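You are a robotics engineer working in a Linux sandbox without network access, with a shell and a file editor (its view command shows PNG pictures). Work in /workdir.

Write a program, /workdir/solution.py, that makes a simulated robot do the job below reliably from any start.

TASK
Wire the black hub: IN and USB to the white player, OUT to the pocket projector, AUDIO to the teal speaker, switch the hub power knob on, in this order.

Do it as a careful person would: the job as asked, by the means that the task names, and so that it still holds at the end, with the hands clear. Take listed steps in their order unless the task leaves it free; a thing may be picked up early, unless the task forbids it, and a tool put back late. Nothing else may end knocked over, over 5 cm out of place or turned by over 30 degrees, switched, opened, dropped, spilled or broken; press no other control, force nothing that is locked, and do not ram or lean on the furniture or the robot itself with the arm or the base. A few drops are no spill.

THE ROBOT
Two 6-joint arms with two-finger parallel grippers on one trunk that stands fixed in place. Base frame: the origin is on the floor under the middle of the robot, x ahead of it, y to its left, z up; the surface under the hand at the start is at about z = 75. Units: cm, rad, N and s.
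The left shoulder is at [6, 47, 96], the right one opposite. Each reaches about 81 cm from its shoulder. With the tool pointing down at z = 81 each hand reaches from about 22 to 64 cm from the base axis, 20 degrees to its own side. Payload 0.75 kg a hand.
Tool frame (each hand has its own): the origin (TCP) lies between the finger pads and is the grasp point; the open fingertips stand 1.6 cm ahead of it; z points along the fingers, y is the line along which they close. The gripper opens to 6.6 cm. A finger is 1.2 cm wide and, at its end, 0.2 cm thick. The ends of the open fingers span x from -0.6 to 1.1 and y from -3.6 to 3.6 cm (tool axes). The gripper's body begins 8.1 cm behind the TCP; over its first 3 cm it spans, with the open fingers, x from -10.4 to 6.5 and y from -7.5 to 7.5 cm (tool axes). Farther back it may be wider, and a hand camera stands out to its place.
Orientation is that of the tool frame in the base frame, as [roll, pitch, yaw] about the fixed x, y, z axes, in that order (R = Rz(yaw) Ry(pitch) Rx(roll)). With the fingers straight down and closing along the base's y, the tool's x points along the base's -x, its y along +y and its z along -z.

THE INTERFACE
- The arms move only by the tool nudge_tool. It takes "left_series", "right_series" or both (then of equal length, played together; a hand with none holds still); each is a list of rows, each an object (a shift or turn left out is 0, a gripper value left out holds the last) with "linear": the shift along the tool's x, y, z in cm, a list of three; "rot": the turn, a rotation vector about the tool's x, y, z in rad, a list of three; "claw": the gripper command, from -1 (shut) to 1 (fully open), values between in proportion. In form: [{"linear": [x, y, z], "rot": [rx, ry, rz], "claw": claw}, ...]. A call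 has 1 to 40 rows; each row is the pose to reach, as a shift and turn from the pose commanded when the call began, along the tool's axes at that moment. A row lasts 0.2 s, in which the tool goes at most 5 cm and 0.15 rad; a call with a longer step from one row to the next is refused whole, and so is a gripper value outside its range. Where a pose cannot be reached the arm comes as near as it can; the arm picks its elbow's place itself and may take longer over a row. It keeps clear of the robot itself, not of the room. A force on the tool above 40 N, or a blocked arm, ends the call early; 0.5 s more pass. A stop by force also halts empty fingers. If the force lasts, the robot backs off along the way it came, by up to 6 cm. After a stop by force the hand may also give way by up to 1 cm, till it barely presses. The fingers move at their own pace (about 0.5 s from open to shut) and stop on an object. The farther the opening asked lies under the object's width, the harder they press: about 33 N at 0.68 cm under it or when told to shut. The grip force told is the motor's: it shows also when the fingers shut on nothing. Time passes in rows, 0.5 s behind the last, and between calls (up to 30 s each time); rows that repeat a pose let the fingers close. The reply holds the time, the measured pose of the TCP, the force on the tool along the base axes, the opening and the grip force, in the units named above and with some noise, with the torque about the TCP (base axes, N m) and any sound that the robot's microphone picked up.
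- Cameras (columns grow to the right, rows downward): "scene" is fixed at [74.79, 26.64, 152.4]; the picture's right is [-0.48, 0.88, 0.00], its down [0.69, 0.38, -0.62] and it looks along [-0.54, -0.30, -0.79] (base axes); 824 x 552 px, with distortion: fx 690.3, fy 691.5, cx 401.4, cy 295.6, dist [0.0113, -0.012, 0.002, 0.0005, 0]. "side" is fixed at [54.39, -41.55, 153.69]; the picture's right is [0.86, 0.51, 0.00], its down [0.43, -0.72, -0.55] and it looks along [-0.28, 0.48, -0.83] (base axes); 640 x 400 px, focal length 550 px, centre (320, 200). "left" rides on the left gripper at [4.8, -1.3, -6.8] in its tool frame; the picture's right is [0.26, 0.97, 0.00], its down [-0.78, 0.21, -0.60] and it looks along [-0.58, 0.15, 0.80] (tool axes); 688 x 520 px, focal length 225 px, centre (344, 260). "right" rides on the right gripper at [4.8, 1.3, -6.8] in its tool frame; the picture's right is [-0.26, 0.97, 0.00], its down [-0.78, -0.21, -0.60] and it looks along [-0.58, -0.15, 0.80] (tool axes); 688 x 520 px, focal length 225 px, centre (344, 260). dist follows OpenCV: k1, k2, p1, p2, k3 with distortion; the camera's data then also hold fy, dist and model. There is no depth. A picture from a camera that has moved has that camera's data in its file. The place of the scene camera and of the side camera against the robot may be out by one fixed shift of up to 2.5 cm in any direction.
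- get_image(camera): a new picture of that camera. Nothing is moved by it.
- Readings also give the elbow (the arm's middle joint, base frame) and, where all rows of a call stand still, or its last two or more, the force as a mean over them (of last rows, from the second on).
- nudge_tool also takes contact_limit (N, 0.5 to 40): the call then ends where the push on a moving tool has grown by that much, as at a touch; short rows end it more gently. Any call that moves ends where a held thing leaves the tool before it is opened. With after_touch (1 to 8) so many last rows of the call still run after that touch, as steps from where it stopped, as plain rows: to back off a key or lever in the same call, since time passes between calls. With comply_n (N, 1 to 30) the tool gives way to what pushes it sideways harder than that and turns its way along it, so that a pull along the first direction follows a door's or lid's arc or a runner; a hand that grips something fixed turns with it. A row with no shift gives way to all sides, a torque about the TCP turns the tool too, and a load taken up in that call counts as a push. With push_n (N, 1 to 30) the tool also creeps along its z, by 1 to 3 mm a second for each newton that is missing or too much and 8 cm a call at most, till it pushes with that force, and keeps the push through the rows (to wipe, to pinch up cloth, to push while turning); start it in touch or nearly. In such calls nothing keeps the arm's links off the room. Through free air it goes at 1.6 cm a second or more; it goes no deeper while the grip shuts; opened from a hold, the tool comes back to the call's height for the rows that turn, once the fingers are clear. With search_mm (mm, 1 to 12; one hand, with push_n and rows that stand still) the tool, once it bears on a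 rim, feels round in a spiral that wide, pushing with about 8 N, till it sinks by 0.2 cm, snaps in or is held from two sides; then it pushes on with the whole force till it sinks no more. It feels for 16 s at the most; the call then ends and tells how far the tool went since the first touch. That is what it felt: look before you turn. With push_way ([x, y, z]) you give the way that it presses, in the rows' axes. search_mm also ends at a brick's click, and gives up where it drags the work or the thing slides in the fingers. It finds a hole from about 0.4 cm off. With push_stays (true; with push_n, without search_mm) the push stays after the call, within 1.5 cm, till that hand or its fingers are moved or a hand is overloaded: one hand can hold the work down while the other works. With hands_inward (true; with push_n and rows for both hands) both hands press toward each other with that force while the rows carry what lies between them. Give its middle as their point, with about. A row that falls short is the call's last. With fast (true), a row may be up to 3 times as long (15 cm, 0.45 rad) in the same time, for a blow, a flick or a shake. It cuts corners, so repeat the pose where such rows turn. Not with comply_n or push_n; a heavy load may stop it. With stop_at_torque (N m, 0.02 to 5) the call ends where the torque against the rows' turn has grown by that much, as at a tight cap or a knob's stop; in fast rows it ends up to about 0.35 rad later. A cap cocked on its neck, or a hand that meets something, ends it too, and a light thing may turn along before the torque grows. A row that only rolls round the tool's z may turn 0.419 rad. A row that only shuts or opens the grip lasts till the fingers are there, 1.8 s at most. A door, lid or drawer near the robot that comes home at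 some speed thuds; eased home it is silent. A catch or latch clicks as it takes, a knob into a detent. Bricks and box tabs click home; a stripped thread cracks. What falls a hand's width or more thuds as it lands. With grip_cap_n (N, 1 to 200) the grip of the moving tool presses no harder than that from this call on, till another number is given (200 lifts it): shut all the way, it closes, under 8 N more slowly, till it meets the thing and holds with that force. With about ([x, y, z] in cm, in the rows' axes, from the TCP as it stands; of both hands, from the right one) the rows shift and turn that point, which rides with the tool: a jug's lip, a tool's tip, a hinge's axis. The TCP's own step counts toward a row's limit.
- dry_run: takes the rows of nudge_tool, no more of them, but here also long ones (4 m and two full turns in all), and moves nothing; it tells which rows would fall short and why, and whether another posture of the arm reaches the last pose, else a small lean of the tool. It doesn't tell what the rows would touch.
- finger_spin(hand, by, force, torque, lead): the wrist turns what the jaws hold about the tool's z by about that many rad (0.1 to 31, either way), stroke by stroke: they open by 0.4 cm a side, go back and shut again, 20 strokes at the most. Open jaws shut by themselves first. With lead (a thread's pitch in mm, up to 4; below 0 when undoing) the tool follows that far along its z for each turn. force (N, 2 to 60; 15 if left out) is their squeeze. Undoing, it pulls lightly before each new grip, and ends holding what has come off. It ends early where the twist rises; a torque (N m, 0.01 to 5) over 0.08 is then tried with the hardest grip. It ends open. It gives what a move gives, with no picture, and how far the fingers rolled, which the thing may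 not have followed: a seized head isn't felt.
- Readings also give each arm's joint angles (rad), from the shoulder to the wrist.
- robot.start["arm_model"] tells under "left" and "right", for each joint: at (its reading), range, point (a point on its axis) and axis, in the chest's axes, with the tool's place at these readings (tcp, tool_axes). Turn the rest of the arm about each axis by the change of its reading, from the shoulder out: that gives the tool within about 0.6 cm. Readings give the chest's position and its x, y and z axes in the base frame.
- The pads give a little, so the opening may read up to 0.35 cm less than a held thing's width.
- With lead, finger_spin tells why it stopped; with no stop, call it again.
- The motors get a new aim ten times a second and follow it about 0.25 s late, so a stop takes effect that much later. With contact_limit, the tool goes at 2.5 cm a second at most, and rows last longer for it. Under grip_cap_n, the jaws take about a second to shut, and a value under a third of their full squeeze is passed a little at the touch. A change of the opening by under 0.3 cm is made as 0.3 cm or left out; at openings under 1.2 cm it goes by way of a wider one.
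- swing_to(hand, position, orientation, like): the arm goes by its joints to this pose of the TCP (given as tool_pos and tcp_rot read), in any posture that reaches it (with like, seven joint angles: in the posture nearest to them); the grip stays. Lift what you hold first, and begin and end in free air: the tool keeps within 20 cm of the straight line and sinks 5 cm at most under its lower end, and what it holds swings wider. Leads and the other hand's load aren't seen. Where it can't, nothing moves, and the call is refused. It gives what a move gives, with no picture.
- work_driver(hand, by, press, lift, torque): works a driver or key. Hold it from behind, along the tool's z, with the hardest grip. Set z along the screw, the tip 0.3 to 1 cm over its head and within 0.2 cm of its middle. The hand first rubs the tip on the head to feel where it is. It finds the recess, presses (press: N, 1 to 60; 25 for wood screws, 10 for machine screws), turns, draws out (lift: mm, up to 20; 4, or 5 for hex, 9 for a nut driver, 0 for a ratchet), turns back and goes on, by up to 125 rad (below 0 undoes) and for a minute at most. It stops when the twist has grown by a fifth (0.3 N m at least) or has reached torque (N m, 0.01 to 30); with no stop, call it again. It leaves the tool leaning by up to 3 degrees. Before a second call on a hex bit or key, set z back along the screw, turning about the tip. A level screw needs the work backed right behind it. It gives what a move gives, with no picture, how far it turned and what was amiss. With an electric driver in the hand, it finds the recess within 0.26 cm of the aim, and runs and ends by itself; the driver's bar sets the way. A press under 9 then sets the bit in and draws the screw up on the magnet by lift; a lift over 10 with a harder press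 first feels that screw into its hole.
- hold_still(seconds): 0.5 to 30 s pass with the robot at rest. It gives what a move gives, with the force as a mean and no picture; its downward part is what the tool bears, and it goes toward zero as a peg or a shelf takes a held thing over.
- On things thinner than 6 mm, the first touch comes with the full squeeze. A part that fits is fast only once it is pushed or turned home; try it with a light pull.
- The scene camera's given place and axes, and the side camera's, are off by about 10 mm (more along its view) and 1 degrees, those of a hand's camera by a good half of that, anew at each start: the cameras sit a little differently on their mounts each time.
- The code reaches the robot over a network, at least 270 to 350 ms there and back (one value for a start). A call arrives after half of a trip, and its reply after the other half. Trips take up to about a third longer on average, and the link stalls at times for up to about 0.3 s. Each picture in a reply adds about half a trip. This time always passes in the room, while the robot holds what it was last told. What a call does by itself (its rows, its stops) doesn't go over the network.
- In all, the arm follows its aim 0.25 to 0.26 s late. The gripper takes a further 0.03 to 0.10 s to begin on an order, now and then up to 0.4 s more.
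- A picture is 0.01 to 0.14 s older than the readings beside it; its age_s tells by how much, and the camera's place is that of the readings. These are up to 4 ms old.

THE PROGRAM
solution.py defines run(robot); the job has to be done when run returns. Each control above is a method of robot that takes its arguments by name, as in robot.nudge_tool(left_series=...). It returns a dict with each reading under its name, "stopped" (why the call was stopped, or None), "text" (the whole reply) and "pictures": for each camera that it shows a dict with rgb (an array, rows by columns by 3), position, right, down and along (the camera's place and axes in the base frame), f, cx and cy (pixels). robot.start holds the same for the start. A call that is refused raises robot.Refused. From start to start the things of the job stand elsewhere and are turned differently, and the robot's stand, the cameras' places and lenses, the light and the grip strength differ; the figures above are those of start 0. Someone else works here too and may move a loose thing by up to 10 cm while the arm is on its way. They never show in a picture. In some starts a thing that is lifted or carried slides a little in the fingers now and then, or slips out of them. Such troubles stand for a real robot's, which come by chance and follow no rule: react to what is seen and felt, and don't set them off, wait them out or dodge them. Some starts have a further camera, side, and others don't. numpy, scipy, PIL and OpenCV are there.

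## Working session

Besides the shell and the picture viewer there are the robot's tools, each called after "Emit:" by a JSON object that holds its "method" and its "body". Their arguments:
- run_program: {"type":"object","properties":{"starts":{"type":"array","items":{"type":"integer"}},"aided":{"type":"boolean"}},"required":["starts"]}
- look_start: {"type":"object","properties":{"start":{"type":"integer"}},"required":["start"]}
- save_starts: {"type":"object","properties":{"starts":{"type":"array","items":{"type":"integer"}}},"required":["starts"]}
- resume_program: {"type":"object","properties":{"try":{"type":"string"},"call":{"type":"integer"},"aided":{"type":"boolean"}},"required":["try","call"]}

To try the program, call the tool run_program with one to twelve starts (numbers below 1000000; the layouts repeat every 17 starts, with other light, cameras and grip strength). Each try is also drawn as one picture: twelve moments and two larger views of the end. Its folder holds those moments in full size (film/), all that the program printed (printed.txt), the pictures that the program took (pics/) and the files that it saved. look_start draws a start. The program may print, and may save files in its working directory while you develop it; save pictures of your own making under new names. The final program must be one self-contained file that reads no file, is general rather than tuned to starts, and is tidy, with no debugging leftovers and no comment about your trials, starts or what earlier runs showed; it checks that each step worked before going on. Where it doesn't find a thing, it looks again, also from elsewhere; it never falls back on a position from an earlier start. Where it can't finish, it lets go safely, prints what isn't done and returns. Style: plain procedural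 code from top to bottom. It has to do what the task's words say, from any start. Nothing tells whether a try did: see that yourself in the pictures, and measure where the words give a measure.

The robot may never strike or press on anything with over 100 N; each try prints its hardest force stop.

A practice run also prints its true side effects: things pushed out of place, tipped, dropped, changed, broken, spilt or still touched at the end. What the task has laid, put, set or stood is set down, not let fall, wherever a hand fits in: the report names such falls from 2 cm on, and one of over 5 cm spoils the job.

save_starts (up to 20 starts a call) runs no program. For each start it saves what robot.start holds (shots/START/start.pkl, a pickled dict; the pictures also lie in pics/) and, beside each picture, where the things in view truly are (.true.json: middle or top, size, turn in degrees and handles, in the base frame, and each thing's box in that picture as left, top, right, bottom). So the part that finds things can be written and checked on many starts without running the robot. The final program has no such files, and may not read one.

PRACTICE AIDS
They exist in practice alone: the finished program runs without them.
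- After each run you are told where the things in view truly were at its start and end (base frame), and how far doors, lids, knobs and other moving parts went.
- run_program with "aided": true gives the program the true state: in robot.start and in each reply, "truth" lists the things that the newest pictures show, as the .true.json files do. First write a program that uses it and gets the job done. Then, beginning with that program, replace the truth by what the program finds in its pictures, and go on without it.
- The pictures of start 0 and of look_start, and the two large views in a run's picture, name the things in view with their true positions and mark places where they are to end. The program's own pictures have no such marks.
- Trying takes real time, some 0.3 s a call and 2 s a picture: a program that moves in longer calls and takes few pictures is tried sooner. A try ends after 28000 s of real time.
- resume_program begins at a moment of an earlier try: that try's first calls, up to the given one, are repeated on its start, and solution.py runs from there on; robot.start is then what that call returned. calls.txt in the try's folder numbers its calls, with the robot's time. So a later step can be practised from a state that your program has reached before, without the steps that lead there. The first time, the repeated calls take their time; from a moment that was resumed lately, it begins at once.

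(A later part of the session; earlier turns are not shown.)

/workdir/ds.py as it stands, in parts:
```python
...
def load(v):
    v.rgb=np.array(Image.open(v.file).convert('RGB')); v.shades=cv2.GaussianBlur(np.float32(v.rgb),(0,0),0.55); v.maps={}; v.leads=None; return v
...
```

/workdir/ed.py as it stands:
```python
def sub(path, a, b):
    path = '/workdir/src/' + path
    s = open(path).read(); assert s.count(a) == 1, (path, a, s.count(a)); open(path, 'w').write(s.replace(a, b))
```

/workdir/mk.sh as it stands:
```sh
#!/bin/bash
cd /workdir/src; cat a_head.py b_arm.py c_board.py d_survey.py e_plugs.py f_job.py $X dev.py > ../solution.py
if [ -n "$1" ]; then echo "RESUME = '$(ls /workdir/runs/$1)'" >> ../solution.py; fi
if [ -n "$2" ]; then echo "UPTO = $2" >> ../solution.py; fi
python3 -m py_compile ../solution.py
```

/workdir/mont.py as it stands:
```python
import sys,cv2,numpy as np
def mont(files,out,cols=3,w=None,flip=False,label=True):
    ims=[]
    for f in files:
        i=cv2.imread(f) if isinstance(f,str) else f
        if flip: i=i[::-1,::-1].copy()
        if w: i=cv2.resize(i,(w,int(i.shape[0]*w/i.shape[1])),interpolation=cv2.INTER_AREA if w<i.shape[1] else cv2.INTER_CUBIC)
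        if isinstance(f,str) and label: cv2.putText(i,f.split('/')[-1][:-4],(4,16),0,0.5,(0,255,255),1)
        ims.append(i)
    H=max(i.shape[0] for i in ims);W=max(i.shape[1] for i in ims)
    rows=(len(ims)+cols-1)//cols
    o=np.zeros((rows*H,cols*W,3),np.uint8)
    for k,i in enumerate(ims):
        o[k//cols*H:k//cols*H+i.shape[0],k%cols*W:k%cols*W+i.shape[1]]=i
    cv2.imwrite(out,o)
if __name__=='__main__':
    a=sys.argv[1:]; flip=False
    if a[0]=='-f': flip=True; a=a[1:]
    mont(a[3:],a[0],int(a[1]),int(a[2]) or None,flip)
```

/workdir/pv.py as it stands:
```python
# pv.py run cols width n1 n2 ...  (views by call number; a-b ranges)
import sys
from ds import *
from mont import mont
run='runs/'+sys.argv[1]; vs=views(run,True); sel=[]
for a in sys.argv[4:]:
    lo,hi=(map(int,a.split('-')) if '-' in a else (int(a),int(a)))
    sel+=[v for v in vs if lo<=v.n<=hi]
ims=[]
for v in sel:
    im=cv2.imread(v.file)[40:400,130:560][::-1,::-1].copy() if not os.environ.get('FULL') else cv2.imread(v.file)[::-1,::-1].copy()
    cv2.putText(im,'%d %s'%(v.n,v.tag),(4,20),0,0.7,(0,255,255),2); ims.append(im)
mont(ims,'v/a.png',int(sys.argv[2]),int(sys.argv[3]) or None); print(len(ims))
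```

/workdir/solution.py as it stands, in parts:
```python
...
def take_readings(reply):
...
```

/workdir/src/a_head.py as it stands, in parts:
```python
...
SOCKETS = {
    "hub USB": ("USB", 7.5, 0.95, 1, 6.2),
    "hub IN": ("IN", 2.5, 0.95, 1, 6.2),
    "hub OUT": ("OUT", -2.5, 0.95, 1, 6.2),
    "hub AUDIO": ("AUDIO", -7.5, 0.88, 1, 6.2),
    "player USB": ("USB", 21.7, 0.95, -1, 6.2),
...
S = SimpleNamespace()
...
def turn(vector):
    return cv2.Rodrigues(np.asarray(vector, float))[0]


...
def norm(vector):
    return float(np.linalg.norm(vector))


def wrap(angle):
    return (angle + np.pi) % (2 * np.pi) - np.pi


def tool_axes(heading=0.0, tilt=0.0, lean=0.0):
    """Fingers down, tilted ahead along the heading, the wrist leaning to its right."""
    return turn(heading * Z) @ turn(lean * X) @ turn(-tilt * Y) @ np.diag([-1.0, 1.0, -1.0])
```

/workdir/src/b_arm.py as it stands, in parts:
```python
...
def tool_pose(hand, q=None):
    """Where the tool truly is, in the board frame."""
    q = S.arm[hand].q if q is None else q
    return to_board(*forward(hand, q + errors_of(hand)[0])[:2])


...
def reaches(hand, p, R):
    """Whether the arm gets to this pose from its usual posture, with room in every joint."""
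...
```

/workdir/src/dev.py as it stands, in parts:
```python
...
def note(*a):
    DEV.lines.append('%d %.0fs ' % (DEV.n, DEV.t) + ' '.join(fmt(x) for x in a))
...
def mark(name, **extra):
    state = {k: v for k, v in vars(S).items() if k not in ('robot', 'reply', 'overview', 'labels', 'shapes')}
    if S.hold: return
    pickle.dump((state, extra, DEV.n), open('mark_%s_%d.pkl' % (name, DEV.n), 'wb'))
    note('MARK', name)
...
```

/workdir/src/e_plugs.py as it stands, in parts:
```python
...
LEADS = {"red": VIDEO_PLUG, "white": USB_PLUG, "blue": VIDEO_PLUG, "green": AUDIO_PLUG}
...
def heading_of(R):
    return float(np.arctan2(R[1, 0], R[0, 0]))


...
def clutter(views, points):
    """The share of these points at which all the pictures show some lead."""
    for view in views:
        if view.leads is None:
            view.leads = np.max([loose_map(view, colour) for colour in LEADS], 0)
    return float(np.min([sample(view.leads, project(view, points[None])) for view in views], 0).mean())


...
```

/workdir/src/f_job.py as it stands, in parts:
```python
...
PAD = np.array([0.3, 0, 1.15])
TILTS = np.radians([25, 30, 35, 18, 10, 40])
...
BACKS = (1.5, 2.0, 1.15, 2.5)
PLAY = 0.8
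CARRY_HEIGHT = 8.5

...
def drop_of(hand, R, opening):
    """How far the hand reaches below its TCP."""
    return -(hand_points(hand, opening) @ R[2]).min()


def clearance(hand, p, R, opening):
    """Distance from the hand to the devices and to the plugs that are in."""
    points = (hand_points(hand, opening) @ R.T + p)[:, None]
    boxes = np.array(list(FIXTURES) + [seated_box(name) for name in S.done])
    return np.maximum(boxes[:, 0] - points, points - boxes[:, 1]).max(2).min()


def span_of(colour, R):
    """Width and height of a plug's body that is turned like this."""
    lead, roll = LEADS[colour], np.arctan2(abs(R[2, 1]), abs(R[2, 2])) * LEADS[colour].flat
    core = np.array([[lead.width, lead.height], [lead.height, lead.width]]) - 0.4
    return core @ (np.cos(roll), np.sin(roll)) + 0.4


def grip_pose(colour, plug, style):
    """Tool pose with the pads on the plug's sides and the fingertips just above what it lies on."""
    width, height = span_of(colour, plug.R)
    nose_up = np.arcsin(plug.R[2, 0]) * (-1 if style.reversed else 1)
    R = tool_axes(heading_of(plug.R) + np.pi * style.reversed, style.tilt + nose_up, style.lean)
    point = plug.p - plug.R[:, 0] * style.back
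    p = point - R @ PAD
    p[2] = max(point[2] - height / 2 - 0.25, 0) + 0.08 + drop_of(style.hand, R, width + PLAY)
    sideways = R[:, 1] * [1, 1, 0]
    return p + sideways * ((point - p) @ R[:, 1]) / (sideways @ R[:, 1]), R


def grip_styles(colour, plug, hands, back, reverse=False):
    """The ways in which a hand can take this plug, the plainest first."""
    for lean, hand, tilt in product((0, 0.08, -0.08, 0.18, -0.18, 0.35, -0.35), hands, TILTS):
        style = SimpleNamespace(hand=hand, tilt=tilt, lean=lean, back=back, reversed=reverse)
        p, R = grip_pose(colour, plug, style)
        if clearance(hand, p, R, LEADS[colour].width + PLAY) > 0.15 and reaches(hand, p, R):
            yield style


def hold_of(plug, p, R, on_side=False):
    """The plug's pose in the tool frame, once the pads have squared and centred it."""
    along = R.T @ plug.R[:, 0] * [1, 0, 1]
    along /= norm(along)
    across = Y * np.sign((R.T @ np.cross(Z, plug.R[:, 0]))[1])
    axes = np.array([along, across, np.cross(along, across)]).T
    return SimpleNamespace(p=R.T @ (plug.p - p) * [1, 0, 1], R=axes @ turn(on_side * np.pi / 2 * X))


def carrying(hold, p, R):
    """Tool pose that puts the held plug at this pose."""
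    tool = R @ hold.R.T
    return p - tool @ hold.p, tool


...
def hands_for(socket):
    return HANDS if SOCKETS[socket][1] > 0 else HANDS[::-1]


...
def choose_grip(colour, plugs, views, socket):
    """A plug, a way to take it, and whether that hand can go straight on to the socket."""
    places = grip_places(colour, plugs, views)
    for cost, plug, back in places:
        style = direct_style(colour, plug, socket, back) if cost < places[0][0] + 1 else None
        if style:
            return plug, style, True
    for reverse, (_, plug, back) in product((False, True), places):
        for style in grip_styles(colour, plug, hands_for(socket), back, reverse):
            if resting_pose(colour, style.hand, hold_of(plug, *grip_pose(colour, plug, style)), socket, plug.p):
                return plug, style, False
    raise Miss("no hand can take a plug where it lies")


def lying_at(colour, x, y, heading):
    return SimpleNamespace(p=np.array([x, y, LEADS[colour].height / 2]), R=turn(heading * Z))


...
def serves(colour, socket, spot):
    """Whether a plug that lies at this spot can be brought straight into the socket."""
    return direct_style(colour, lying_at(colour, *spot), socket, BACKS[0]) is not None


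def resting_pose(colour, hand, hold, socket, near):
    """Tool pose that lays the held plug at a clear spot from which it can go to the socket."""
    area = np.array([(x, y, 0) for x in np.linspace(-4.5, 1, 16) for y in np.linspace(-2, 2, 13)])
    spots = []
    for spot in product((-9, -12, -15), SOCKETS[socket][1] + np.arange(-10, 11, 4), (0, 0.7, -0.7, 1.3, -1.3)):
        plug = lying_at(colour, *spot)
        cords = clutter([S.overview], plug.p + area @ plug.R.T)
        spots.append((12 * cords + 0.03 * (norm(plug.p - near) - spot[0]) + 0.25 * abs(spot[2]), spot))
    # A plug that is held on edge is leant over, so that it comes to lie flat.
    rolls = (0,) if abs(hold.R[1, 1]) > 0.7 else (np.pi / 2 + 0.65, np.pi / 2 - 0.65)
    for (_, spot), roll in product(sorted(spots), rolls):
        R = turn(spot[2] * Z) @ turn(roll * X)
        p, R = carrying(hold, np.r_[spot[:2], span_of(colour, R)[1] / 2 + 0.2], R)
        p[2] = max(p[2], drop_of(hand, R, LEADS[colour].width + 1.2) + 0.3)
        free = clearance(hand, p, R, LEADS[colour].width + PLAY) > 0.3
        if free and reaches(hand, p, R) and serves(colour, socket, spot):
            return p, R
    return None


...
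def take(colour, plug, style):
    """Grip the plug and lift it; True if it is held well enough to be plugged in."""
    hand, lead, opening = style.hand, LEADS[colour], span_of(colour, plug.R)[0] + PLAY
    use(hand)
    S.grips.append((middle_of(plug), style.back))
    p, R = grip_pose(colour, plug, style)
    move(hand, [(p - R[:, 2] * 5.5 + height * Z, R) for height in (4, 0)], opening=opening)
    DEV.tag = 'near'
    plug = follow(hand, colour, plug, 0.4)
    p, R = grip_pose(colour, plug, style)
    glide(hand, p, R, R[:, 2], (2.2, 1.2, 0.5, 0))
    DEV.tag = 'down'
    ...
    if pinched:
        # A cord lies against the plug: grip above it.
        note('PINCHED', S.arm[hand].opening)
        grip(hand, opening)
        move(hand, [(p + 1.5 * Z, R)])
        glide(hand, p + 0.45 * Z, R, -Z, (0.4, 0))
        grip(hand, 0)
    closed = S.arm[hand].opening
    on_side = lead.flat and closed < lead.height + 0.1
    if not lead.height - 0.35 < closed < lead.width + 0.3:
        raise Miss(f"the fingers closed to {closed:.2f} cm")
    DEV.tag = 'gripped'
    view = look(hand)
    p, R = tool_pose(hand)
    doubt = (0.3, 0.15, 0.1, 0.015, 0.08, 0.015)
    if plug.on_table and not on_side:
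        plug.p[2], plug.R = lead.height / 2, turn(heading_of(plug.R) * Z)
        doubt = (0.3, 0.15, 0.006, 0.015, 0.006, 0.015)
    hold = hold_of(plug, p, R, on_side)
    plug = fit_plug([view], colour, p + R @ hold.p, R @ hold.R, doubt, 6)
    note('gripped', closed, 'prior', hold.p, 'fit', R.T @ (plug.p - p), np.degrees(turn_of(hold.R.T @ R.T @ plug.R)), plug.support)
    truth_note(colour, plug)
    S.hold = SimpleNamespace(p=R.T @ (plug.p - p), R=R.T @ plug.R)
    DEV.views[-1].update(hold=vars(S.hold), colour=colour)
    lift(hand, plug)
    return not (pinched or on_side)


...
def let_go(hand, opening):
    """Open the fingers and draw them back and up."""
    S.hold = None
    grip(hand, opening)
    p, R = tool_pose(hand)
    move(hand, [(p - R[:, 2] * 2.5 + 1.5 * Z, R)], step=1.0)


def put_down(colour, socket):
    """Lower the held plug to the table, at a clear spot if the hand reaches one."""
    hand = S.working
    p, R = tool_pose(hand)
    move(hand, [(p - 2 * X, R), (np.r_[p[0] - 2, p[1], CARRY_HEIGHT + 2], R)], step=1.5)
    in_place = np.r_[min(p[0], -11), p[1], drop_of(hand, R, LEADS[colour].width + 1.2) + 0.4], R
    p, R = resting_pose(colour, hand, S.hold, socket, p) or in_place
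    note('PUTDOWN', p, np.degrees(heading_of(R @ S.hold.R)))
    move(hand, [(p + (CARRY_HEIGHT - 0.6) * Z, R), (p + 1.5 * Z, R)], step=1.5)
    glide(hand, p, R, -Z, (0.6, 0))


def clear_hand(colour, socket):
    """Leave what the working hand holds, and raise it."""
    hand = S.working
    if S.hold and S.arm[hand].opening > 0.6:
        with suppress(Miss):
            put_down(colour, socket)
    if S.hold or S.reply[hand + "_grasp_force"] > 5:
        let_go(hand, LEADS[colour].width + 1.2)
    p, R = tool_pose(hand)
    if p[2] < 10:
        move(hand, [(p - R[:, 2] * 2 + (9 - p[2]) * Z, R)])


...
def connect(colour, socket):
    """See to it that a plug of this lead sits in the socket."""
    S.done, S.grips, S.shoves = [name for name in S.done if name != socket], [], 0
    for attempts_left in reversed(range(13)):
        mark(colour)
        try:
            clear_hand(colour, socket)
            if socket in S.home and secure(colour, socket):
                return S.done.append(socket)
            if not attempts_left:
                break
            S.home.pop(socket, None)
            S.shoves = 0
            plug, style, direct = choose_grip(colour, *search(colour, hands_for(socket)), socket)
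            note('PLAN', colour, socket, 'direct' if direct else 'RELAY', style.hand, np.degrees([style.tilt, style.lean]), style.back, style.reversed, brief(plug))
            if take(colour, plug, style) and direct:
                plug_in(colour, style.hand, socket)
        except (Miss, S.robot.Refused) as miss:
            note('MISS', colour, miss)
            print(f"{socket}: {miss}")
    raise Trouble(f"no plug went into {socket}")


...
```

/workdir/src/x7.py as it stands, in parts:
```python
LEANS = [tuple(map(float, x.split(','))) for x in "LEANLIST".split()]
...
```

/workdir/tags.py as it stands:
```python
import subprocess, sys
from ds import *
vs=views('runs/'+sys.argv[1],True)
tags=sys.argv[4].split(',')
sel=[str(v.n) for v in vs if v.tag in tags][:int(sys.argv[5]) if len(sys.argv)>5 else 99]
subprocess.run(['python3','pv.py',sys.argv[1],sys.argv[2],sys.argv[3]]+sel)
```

View /workdir/v/a.png

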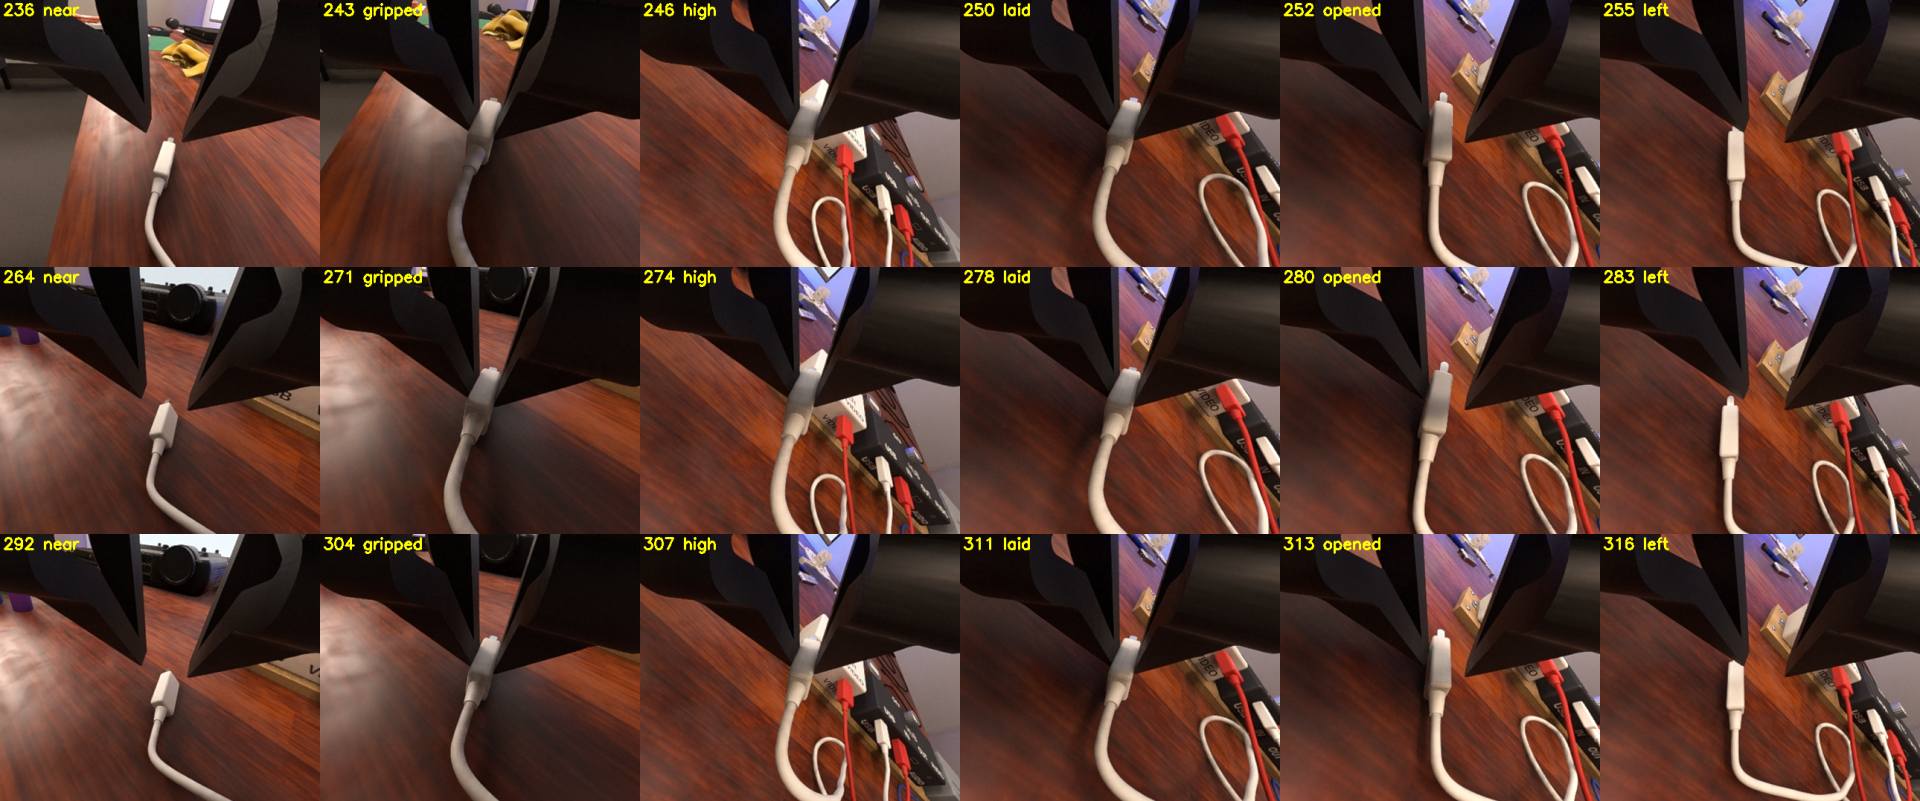

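```bash
cd /workdir; cp -r src src_bak_019; python3 - <<'E'
from ed import sub
F='f_job.py'
sub(F, """PLAY = 0.8
""", """LEANS = np.array([0, 0.08, -0.08, 0.18, -0.18, 0.35, -0.35])
PLAY = 0.8
""")
sub(F, '''def span_of(colour, R):
    """Width and height of a plug's body that is turned like this."""
    lead, roll = LEADS[colour], np.arctan2(abs(R[2, 1]), abs(R[2, 2])) * LEADS[colour].flat
    core = np.array([[lead.width, lead.height], [lead.height, lead.width]]) - 0.4
    return core @ (np.cos(roll), np.sin(roll)) + 0.4


def grip_pose(colour, plug, style):
    """Tool pose with the pads on the plug's sides and the fingertips just above what it lies on."""
    width, height = span_of(colour, plug.R)
    nose_up = np.arcsin(plug.R[2, 0]) * (-1 if style.reversed else 1)
    R = tool_axes(heading_of(plug.R) + np.pi * style.reversed, style.tilt + nose_up, style.lean)
    point = plug.p - plug.R[:, 0] * style.back
    p = point - R @ PAD
    p[2] = max(point[2] - height / 2 - 0.25, 0) + 0.08 + drop_of(style.hand, R, width + PLAY)
    sideways = R[:, 1] * [1, 1, 0]
    return p + sideways * ((point - p) @ R[:, 1]) / (sideways @ R[:, 1]), R


def grip_styles(colour, plug, hands, back, reverse=False):
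    """The ways in which a hand can take this plug, the plainest first."""
    for lean, hand, tilt in product((0, 0.08, -0.08, 0.18, -0.18, 0.35, -0.35), hands, TILTS):
        style = SimpleNamespace(hand=hand, tilt=tilt, lean=lean, back=back, reversed=reverse)
        p, R = grip_pose(colour, plug, style)
        if clearance(hand, p, R, LEADS[colour].width + PLAY) > 0.15 and reaches(hand, p, R):
            yield style
''', '''def roll_of(colour, R, lean=0.0):
    """How far a flat plug's width is rolled out of the level, or out of this lean."""
    return wrap(2 * (np.arctan2(R[2, 1], R[2, 2]) - lean)) / 2 * LEADS[colour].flat


def span_of(colour, R, lean=0.0):
    """Width and height of a plug's body that is turned like this, for a hand with this lean."""
    lead, roll = LEADS[colour], abs(roll_of(colour, R, lean))
    core = np.array([[lead.width, lead.height], [lead.height, lead.width]]) - 0.4
    return core @ (np.cos(roll), np.sin(roll)) + 0.4


def grip_pose(colour, plug, style):
    """Tool pose with the pads on the plug's sides and the fingertips just above what it lies on."""
    along = turn(heading_of(plug.R) * Z) @ turn(-np.arcsin(plug.R[2, 0]) * Y)
    R = along @ turn(style.lean * X) @ tool_axes(np.pi * style.reversed, style.tilt)
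    point = plug.p - plug.R[:, 0] * style.back
    p = point - R @ PAD
    p[2] = max(point[2] - span_of(colour, plug.R)[1] / 2 - 0.25, 0) + 0.08 + drop_of(style.hand, R, style.opening)
    sideways = R[:, 1] * [1, 1, 0]
    return p + sideways * ((point - p) @ R[:, 1]) / (sideways @ R[:, 1]), R


def grip_styles(colour, plug, hands, back, reverse=False, on_edge=False):
    """The ways in which a hand can take this plug by its narrow sides, or else on edge; the plainest first."""
    roll = roll_of(colour, plug.R, on_edge * np.pi / 2)
    leans = [lean for lean in LEANS + roll - np.clip(roll, -0.2, 0.2) if abs(lean) < 0.72 and abs(lean - roll) < 0.36]
    for lean, hand, tilt in product(leans, hands, TILTS):
        opening = span_of(colour, plug.R, lean)[0] + PLAY * np.cos(lean) ** 2
        style = SimpleNamespace(hand=hand, tilt=tilt, lean=lean, back=back, reversed=reverse, opening=opening)
        p, R = grip_pose(colour, plug, style)
        if clearance(hand, p, R, opening) > 0.15 and reaches(hand, p, R):
            yield style
''')
sub(F, "def hold_of(plug, p, R, on_side=False):", "def hold_of(plug, p, R, on_edge=False):")
sub(F, "R=axes @ turn(on_side * np.pi / 2 * X))", "R=axes @ turn(on_edge * np.pi / 2 * X))")
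sub(F, '''    for reverse, (_, plug, back) in product((False, True), places):
        for style in grip_styles(colour, plug, hands_for(socket), back, reverse):
            if resting_pose(colour, style.hand, hold_of(plug, *grip_pose(colour, plug, style)), socket, plug.p):
                return plug, style, False
''', '''    for on_edge, reverse, (_, plug, back) in product((False, True), (False, True), places):
        for style in grip_styles(colour, plug, hands_for(socket), back, reverse, on_edge):
            p, R = grip_pose(colour, plug, style)
            if resting_pose(colour, style.hand, hold_of(plug, p, R, on_edge), socket, p, R):
                return plug, style, False
''')
sub(F, '''def resting_pose(colour, hand, hold, socket, near):
    """Tool pose that lays the held plug at a clear spot from which it can go to the socket."""
    area = np.array([(x, y, 0) for x in np.linspace(-4.5, 1, 16) for y in np.linspace(-2, 2, 13)])
    spots = []
    for spot in product((-9, -12, -15), SOCKETS[socket][1] + np.arange(-10, 11, 4), (0, 0.7, -0.7, 1.3, -1.3)):
        plug = lying_at(colour, *spot)
        cords = clutter([S.overview], plug.p + area @ plug.R.T)
        spots.append((12 * cords + 0.03 * (norm(plug.p - near) - spot[0]) + 0.25 * abs(spot[2]), spot))
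    # A plug that is held on edge is leant over, so that it comes to lie flat.
    rolls = (0,) if abs(hold.R[1, 1]) > 0.7 else (np.pi / 2 + 0.65, np.pi / 2 - 0.65)
    for (_, spot), roll in product(sorted(spots), rolls):
        R = turn(spot[2] * Z) @ turn(roll * X)
        p, R = carrying(hold, np.r_[spot[:2], span_of(colour, R)[1] / 2 + 0.2], R)
        p[2] = max(p[2], drop_of(hand, R, LEADS[colour].width + 1.2) + 0.3)
        free = clearance(hand, p, R, LEADS[colour].width + PLAY) > 0.3
        if free and reaches(hand, p, R) and serves(colour, socket, spot):
            return p, R
    return None
''', '''def resting_pose(colour, hand, hold, socket, from_p, from_R):
    """Tool pose that lays the held plug at a clear spot from which it can go to the socket."""
    area = np.array([(x, y, 0) for x in np.linspace(-4.5, 1, 16) for y in np.linspace(-2, 2, 13)])
    # A plug held on edge is leant over, away from the hub first. It is turned little, as a kink would stand it up.
    on_edge, outward = abs(hold.R[1, 1]) < 0.7, np.sign(SOCKETS[socket][1])
    rolls = (np.pi / 2 - 0.72 * outward, np.pi / 2 + 0.72 * outward) if on_edge else (0,)
    heading = heading_of(from_R @ hold.R) * on_edge
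    opening = (LEADS[colour].height if on_edge else LEADS[colour].width) + 1.2
    lays = []
    for spot in product((-9, -12, -15), SOCKETS[socket][1] + np.arange(-10, 11, 4), (0, 0.7, -0.7, 1.3, -1.3)):
        plug = lying_at(colour, *spot)
        cost = 12 * clutter([S.overview], plug.p + area @ plug.R.T) + 0.03 * (norm(plug.p - from_p) - spot[0])
        for rank, roll in enumerate(rolls):
            tried = sum(norm(old - plug.R @ turn(roll * X)) < 0.5 for old in S.lays)
            lays.append((cost + 0.25 * abs(spot[2] - heading) + 0.1 * rank + 1.5 * tried, spot, roll))
    for _, spot, roll in sorted(lays):
        R = turn(spot[2] * Z) @ turn(roll * X)
        p, R = carrying(hold, np.r_[spot[:2], span_of(colour, R)[1] / 2 + 0.2], R)
        p[2] = max(p[2], drop_of(hand, R, opening) + 0.3)
        if clearance(hand, p, R, opening - 0.4) > 0.3 and reaches(hand, p, R) and serves(colour, socket, spot):
            return p, R
    return None
''')
sub(F, "    hand, lead, opening = style.hand, LEADS[colour], span_of(colour, plug.R)[0] + PLAY\n", "    hand, lead, opening = style.hand, LEADS[colour], style.opening\n")
sub(F, "    on_side = lead.flat and closed < lead.height + 0.1", "    on_edge = lead.flat and closed < lead.height + 0.1")
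sub(F, "    if plug.on_table and not on_side:", "    if plug.on_table and not on_edge:")
sub(F, "    hold = hold_of(plug, p, R, on_side)", "    hold = hold_of(plug, p, R, on_edge)")
sub(F, "    return not (pinched or on_side)", "    return not (pinched or on_edge)")
sub(F, '''    p, R = resting_pose(colour, hand, S.hold, socket, p) or in_place
    note('PUTDOWN', p, np.degrees(heading_of(R @ S.hold.R)))
''', '''    p, R = resting_pose(colour, hand, S.hold, socket, p, R) or in_place
    S.lays.append(R @ S.hold.R)
    note('PUTDOWN', p, np.degrees([heading_of(R @ S.hold.R), roll_of(colour, R @ S.hold.R)]))
''')
sub(F, "        let_go(hand, LEADS[colour].width + 1.2)\n    p, R = tool_pose(hand)\n    if p[2] < 10:", "        let_go(hand, max(S.arm[hand].opening, 1.0) + 1.25)\n    p, R = tool_pose(hand)\n    if p[2] < 10:")
sub(F, "    S.done, S.grips, S.shoves = [name for name in S.done if name != socket], [], 0", "    S.done, S.grips, S.lays, S.shoves = [name for name in S.done if name != socket], [], [], 0")
sub(F, """        mark(colour)
        try:
            clear_hand(colour, socket)
""", """        try:
            clear_hand(colour, socket)
            mark(colour)
""")
E
grep -n "on_side" src/f_job.py; cat > src/x8.py <<'E'

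def switch_on(): pass
WIRING = WIRING[:4]
E
X=x8.py ./mk.sh 019_start253/mark_white_159.pkl 228
```

```text
(no output)
```

Emit:
{"method": "resume_program", "body": {"try": "019_start253", "call": 228}}

```text
start 253: the program ran to its end; ended at 1095 s after 340 calls; force stops 2, the hardest at 54 N; side effects: none; picture: runs/023_start253/film.png
truly, at the start (base frame, cm): red video lead middle [46.9, 6.8, 75.7]; red video plug middle [47.4, 20.4, 75.6], turned 5.0 degrees; red video plug middle [41.4, 18.1, 75.6], turned 10.0 degrees; white power lead middle [45.3, 26.7, 75.3]; white power plug middle [44.0, 39.6, 75.5], turned 15.0 degrees; white power plug middle [40.0, 38.5, 75.5], turned 15.0 degrees; blue video lead middle [47.4, -5.1, 75.3]; blue video plug middle [47.5, -18.0, 75.6], turned 165.0 degrees; blue video plug middle [43.1, -17.5, 75.6], turned 172.0 degrees; green audio lead middle [34.5, -11.2, 75.3]; green audio plug middle [39.0, -23.7, 75.6], turned -169.0 degrees; green audio plug middle [34.9, -24.4, 75.6], turned -169.0 degrees; hub power knob middle [57.0, 9.0, 82.0], turned to 0.0 degrees (shut 0.0, open 90.0); video lead plug middle [67.0, -2.0, 75.5], turned 0.0 degrees
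truly, at the end (base frame, cm): red video lead middle [39.0, 18.0, 77.3]; red video plug middle [50.0, 25.3, 79.6], turned -89.0 degrees; red video plug middle [50.0, 11.6, 79.6], turned -91.0 degrees; white power lead middle [38.3, 21.8, 77.5]; white power plug middle [27.5, 24.6, 69.6], turned 120.0 degrees; white power plug middle [50.0, 16.5, 79.6], turned -91.0 degrees; blue video lead middle [47.4, -5.1, 75.3]; blue video plug middle [47.5, -18.0, 75.6], turned 165.0 degrees; blue video plug middle [43.1, -17.5, 75.6], turned 172.0 degrees; green audio lead middle [34.5, -11.2, 75.3]; green audio plug middle [39.0, -23.7, 75.6], turned -169.0 degrees; green audio plug middle [34.9, -24.4, 75.6], turned -169.0 degrees; hub power knob middle [57.0, 9.0, 82.0], turned to 0.0 degrees (shut 0.0, open 90.0); purple swab tube middle [37.5, 62.5, 78.7], turned -90.0 degrees; blue spray bottle middle [34.5, 68.0, 79.1], turned -90.0 degrees; green lens brush middle [37.5, 73.2, 79.4], turned -90.0 degrees
truly, parts that move: hub power knob turns from 0 (shut) to 90 (open) degrees: 0 at the start, 0 to 0 on the way, 0 at the end; focus ring turns from 0 (shut) to 120 (open) degrees: 20 at the start, 20 to 20 on the way, 20 at the end
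player USB: the plug is not where it was
player USB: the plug is not where it was
player USB: the plug is not where it was
player USB: the fingers closed to 0.07 cm
player USB: the plug is not where it was
player USB: the plug is not where it was
player USB: the plug is not where it was
player USB: the plug is not where it was
Stopped: no plug went into player USB. Not done: player USB, the power knob.
cpu 125
```

```bash
cd /workdir; grep -v -E "place|register| off |glide|TEXT" runs/023_start253/notes.txt | cut -c1-170 | head -70
```

```text
228 0s MARK white
230 389s search white ([-14.68 33.19 0.55] rpy [0 -0 61] 0.52) ([-9.33 14.82 0.55] rpy [-0 -0 -46] 0.36)
234 396s close white ([-14.86 33.02 0.92] rpy [-89 -1 62] 0.99 RAISED) ([-12.17 16.82 3.02] rpy [-4 -36 141] 0.30 RAISED)
234 396s PLAN white player USB RELAY left [25 0] 1.50 False ([-14.86 33.02 0.92] rpy [-89 -1 62] 0.99 RAISED)
236 403s near ([-14.86 32.97 0.85] rpy [-90 1 62] 0.90 RAISED) moved [-0 -0.05 -0.07]
241 409s down ([-14.85 33.01 0.87] rpy [-91 1 62] 0.80 RAISED) moved [0.01 0.04 0.02]
243 411s gripped 0.99 prior [-1.13 -0 1.56] fit [-1.08 0.09 1.54] [-0.12 -1.2 -0.12] 0.58
245 417s PUTDOWN [-8.74 29.95 2.66] [74.48 -48.75]
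246 422s STOPPED stopped in row 16 (left hand): the force on the tool passed its limit at 47 N (the readings are from after the stop); the commanded pose is now the measu
247 424s STOPPED stopped in row 4 (left hand): the force on the tool passed its limit at 54 N (the readings are from after the stop); the commanded pose is now the measur
249 427s unsure 5 [3.18 -12.73 0.07 -2.96 -7.75 2.94]
250 428s unsure 4 [0.14 -7.51 5.24 3.77 -4.78 2.26]
250 428s MARK white
251 432s unsure 3 [-4.14 -1.61 -0.55 -4.96 -0.23 4.57]
252 432s search white ([-10.1 31.84 0.55] rpy [0 0 46] 0.81)
253 436s unsure 2 [2.72 6.71 -3.1 5.01 -0.49 -2.85]
255 439s unsure 1 [1.49 -16.1 6.09 3.73 -0.62 -0.23]
256 439s close white ([-10.15 31.69 0.98] rpy [-97 5 44] 0.93 RAISED) ([-14.77 20.72 1.73] rpy [89 -15 -87] 0.22 RAISED)
256 439s PLAN white player USB RELAY left [25 0] 2.00 False ([-10.15 31.69 0.98] rpy [-97 5 44] 0.93 RAISED)
258 446s near ([-10.15 31.62 0.99] rpy [-100 2 45] 0.96 RAISED) moved [0 -0.07 0]
263 453s down ([-10.11 31.68 0.95] rpy [-100 1 46] 0.70 RAISED) moved [0.04 0.06 -0.04]
265 454s gripped 0.99 prior [-1.44 0 1.81] fit [-1.43 0.14 1.8] [0.27 0.81 0.13] 0.58
267 460s PUTDOWN [-10.06 21.79 2.66] [40.11 -48.75]
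273 471s MARK white
275 475s search white ([-7.51 16.14 0.55] rpy [0 -0 43] 0.68) ([-20.89 25.4 0.55] rpy [0 -0 91] 0.59)
279 481s close white ([-12.45 13.16 4.22] rpy [-90 -22 87] 0.23 RAISED) ([-5.96 -36.31 1.72] rpy [83 36 -85] 0.20 RAISED) ([-5.98 -35.04 2.28] rpy [-87 12 -54] 0.17 RAISE
283 489s close white ([-20.58 25.26 0.93] rpy [80 0 88] 0.77 RAISED) ([-15.11 -39.2 0.56] rpy [0 -0 100] 0.17)
283 489s PLAN white player USB RELAY left [25 0] 1.50 False ([-20.58 25.26 0.93] rpy [80 0 88] 0.77 RAISED)
285 498s near ([-20.62 25.23 0.96] rpy [80 1 88] 0.79 RAISED) moved [-0.04 -0.03 0.04]
290 504s down ([-20.63 25.19 0.97] rpy [81 1 89] 0.51 RAISED) moved [-0.02 -0.04 0]
292 506s gripped 0.99 prior [-0.91 0 1.54] fit [-0.85 0.16 1.58] [0.28 1.15 -0.1] 0.62
294 511s PUTDOWN [-10.45 28.3 2.67] [-0 48.75]
300 526s MARK white
302 529s search white ([-8.92 27.79 0.55] rpy [0 -0 20] 0.94)
306 536s close white ([-8.85 27.68 0.99] rpy [66 -6 22] 0.96 RAISED) ([-16.08 22.09 1.14] rpy [-88 17 86] 0.16 RAISED)
306 536s PLAN white player USB RELAY left [25 -7.56] 1.15 False ([-8.85 27.68 0.99] rpy [66 -6 22] 0.96 RAISED)
308 542s near ([-8.83 27.68 0.95] rpy [67 -1 20] 0.95 RAISED) moved [0.02 0 -0.03]
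313 548s down ([-8.85 27.7 1.01] rpy [67 -1 20] 0.81 RAISED) moved [-0.02 0.02 0.05]
315 550s gripped 0.98 prior [-0.54 0 1.72] fit [-0.54 0.12 1.78] [-0.64 -0.57 -0.47] 0.74
317 555s PUTDOWN [-10.25 18.69 2.66] [0 -48.75]
323 567s MARK white
325 570s search white ([-16.08 13.04 0.55] rpy [0 0 -168] 0.35) ([-7.39 16.28 0.55] rpy [-0 -0 28] 0.34)
329 576s close white ([-12.3 11.63 0.28] rpy [66 21 -11] 0.33 RAISED) ([-12.23 11.34 1.56] rpy [36 -16 -127] 0.30 RAISED) ([-17.61 -36.77 1.68] rpy [-95 40 -96] 0.19 RAIS
333 584s close white ([-8.14 16.54 1.87] rpy [54 40 24] 0.47 RAISED) ([-10.09 13.82 1.38] rpy [67 -18 38] 0.31 RAISED) ([-13.03 9.03 3.62] rpy [76 -11 -100] 0.22 RAISED) 
335 590s search white ([-7.15 17.16 0.55] rpy [0 0 18] 0.31)
339 596s close white ([-4.22 -35.79 1.84] rpy [83 30 -84] 0.20 RAISED) ([-4.27 -34.39 2.41] rpy [89 11 -58] 0.18 RAISED) ([-4.75 -39.58 0.55] rpy [-0 -0 111] 0.14) ([-2.8
341 602s search white
343 606s search white
345 610s search white ([-12.3 10.12 0.55] rpy [0 0 -112] 0.41)
349 617s close white ([-8.25 16.41 1.45] rpy [-97 33 29] 0.48 RAISED) ([-9.43 14.97 0.01] rpy [63 17 46] 0.32 RAISED) ([-12.94 9.44 4.56] rpy [7 -64 -118] 0.29 RAISED)
352 626s search white
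354 630s search white
356 633s search white ([-12.41 -43.17 0.55] rpy [-0 -0 0] 0.49)
360 640s close white
362 644s search white ([-12.09 18.57 0.54] rpy [0 0 76] 0.45) ([-8.55 23.98 0.55] rpy [0 -0 14] 0.38) ([-12.32 9.11 0.55] rpy [-0 0 19] 0.32)
366 652s close white ([-11.28 12.8 1.16] rpy [67 -14 -127] 0.52 RAISED) ([-12.98 12.64 0.55] rpy [0 0 -132] 0.22)
366 652s PLAN white player USB RELAY left [10 -11.92] 1.50 False ([-11.28 12.8 1.16] rpy [67 -14 -127] 0.52 RAISED)
369 666s near ([-11.28 12.57 1.31] rpy [71 -15 -123] 0.26 RAISED) moved [0.01 -0.23 0.15]
369 666s MISS white the plug is not where it was
370 668s MARK white
372 673s search white ([-16.15 13.05 0.55] rpy [0 0 -169] 0.38) ([-7.39 16.27 0.55] rpy [-0 0 28] 0.36)
376 680s close white ([-8.83 13.88 1.13] rpy [66 10 20] 0.34 RAISED) ([-12.75 11.3 0.55] rpy [-0 -0 -10] 0.18) ([-12.26 6.99 0.55] rpy [-0 -0 -89] 0.16)
380 688s close white ([-8.28 16.59 1.92] rpy [-99 38 26] 0.49 RAISED) ([-10 13.75 1.18] rpy [66 -21 40] 0.32 RAISED) ([-12.95 9.19 3.24] rpy [90 12 -91] 0.23 RAISED) ([-5
382 693s search white ([-7.14 17.15 0.55] rpy [0 0 19] 0.32)
386 700s close white ([-10.22 13.27 1.12] rpy [61 -23 43] 0.33 RAISED) ([-4.21 -35.55 1.92] rpy [84 26 -83] 0.18 RAISED) ([-4.12 -39.48 0.55] rpy [-0 0 99] 0.17)
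388 706s search white
390 711s search white
392 715s search white ([-12.31 10.11 0.55] rpy [0 -0 -112] 0.42)
396 721s close white ([-8.19 16.42 1.34] rpy [-98 34 29] 0.48 RAISED) ([-11.87 12.06 0.55] rpy [-0 0 -1] 0.20) ([-12.14 12.16 0.55] rpy [-0 -0 -138] 0.17) ([-12.96 6.42 0
399 731s search white
```

```bash
cd /workdir; FULL=1 python3 tags.py 023_start253 3 560 search 6; ls runs/023_start253/film; grep -E "^24[67] " runs/023_start253/notes.txt | cut -c1-400
```

```text
6
00_384s.png
01_428s.png
02_478s.png
03_504s.png
04_561s.png
05_626s.png
06_697s.png
07_774s.png
08_861s.png
09_909s.png
10_1011s.png
11_1095s.png
246 422s STOPPED stopped in row 16 (left hand): the force on the tool passed its limit at 47 N (the readings are from after the stop); the commanded pose is now the measured one
246 422s TEXT stops so far: 1, the hardest at 47 N
246 422s TEXT stopped in row 16 (left hand): the force on the tool passed its limit at 47 N (the readings are from after the stop); the commanded pose is now the measured one
247 424s STOPPED stopped in row 4 (left hand): the force on the tool passed its limit at 54 N (the readings are from after the stop); the commanded pose is now the measured one
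247 424s TEXT stops so far: 2, the hardest at 54 N
247 424s TEXT stopped in row 4 (left hand): the force on the tool passed its limit at 54 N (the readings are from after the stop); the commanded pose is now the measured one
```

View /workdir/v/a.png

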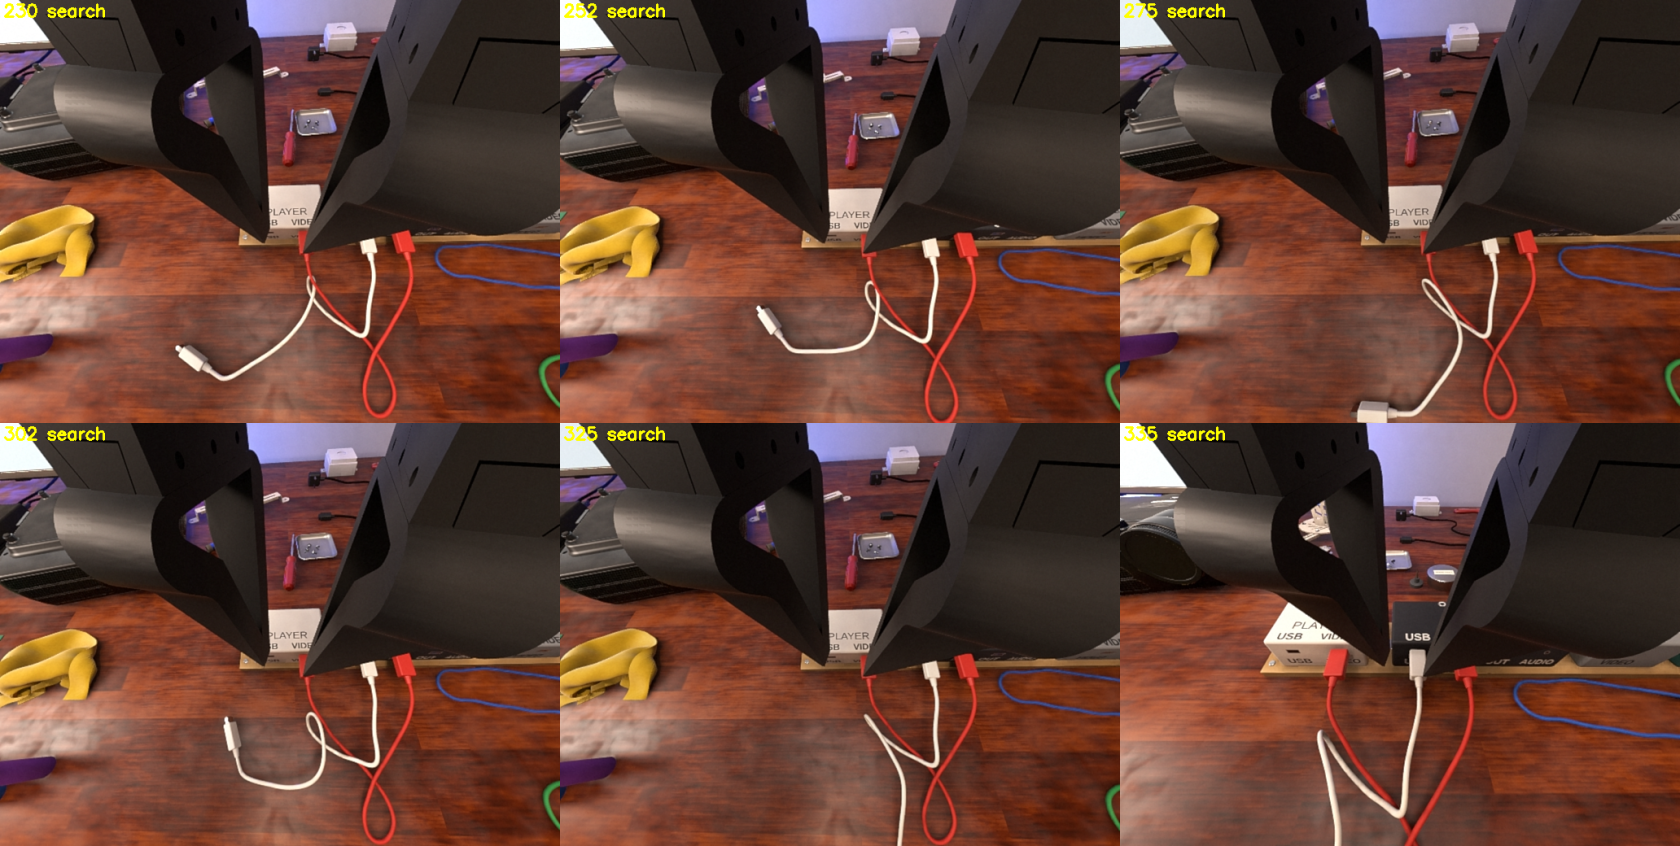

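View /workdir/runs/023_start253/film.png

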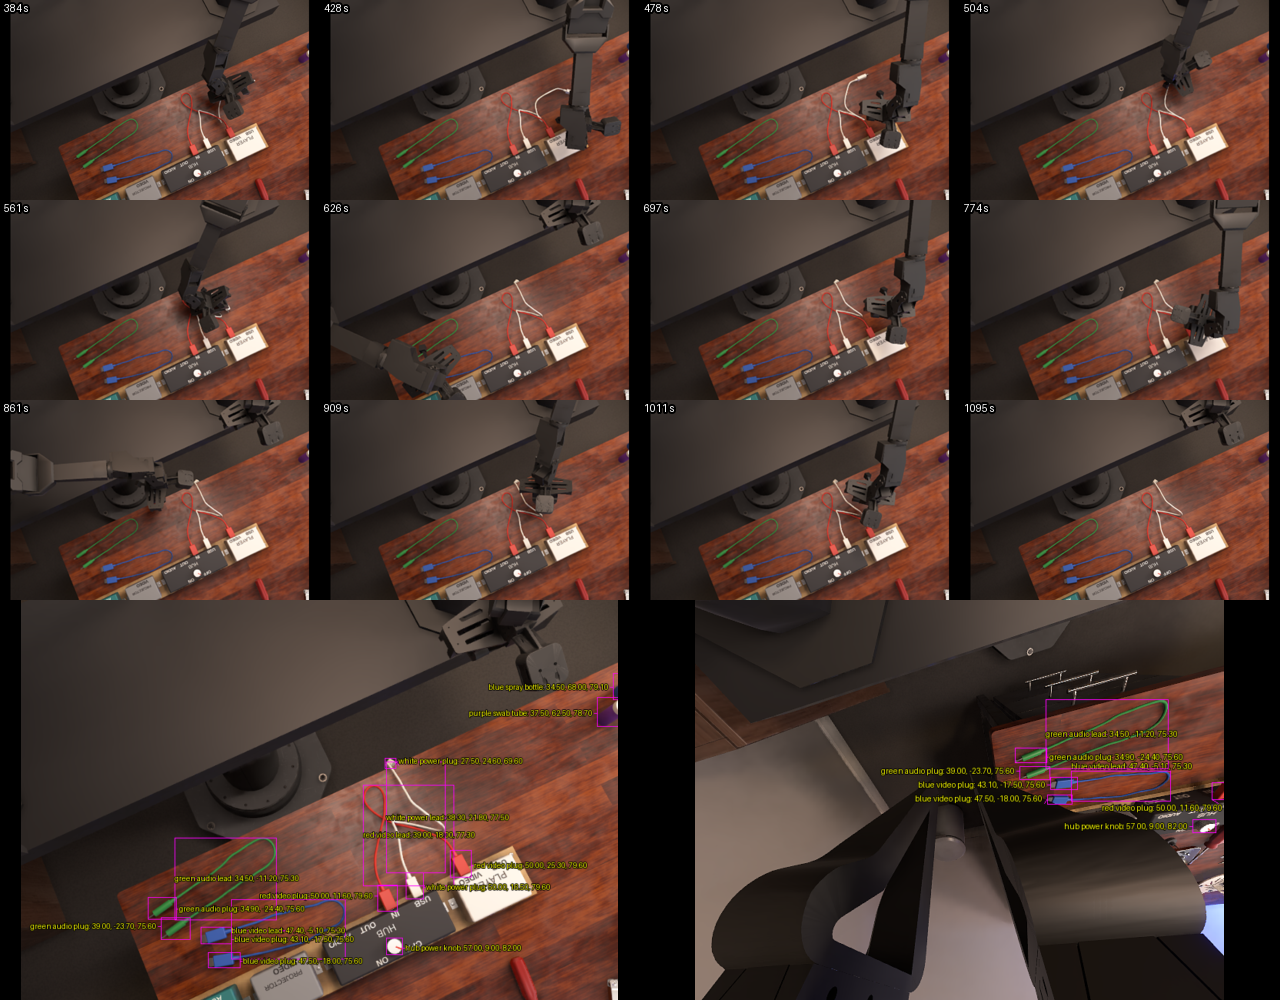

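```bash
cd /workdir; python3 - <<'E'
import cv2, numpy as np
from mont import mont
ims=[]
for f in ['runs/023_start253/film/01_428s.png','runs/023_start253/film/03_504s.png','runs/023_start253/film/08_861s.png','runs/023_start253/film/05_626s.png','runs/019_start253/film/00_0s.png','runs/019_start253/film/07_329s.png']:
    im=cv2.imread(f); print(im.shape); im=(255*(im/255.)**0.55).astype(np.uint8); ims.append(im)
mont(ims,'v/a.png',3,660)
E
cat > t25.py <<'E'
import pickle, numpy as np, sys
import solution as s
from types import SimpleNamespace
st,_,n=pickle.load(open('runs/019_start253/mark_white_159.pkl','rb')); vars(s.S).update(st); s.S.snapped=False
d=pickle.load(open('runs/023_start253/dev.pkl','rb'))
np.set_printoptions(precision=1,suppress=True,linewidth=150)
for k in (17,18):
    name,kw,r=d['calls'][k]; s.take_readings(r); p,R=s.tool_pose('left'); print(name,r['stopped'] and r['stopped'][:30],p,r['left_force'],r['left_ft_torque'])
    for c in [(0,24.6,6.2),(7.5,24.6,6.2),(0,20,6.2),(0,16,6.2),(-4,16.3,5.2),(-1.1,25.6,1.6)]: print('  ',c,R.T@(np.array(c)-p))
a=s.S.arm['left']; print((a.points-a.tcp)@a.tool)
E
python3 t25.py
```

```text
(400, 640, 3)
(400, 640, 3)
(400, 640, 3)
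(400, 640, 3)
(400, 640, 3)
(400, 640, 3)
nudge_tool stopped in row 16 (left hand): [-9.  29.8  6. ] [-1.8, -1.0, 4.7] [-0.41, -0.62, -0.15]
   (0, 24.6, 6.2) [-0.2 -7.3 -7.5]
   (7.5, 24.6, 6.2) [ -3.9 -12.6 -11.2]
   (0, 20, 6.2) [  3.5  -8.1 -10. ]
   (0, 16, 6.2) [  6.8  -8.8 -12.3]
   (-4, 16.3, 5.2) [ 8.8 -6.5 -9.5]
   (-1.1, 25.6, 1.6) [ 0.9 -9.4 -3.3]
nudge_tool stopped in row 4 (left hand):  [-9.  29.9  5.9] [-2.8, 1.3, 5.8] [-0.42, -0.62, -0.17]
   (0, 24.6, 6.2) [-0.3 -7.3 -7.5]
   (7.5, 24.6, 6.2) [ -4.  -12.7 -11.2]
   (0, 20, 6.2) [  3.4  -8.1 -10.1]
   (0, 16, 6.2) [  6.7  -8.8 -12.3]
   (-4, 16.3, 5.2) [ 8.7 -6.6 -9.5]
   (-1.1, 25.6, 1.6) [ 0.9 -9.4 -3.3]
[[ 30.   25.7  13.9]
 [ 30.   25.8   9.1]
 [ 22.7  19.5 -19.9]
 [  7.5   6.5 -19.9]
 [ -0.1  -0.  -19.9]
 [ -0.   -0.   -9.5]]
```

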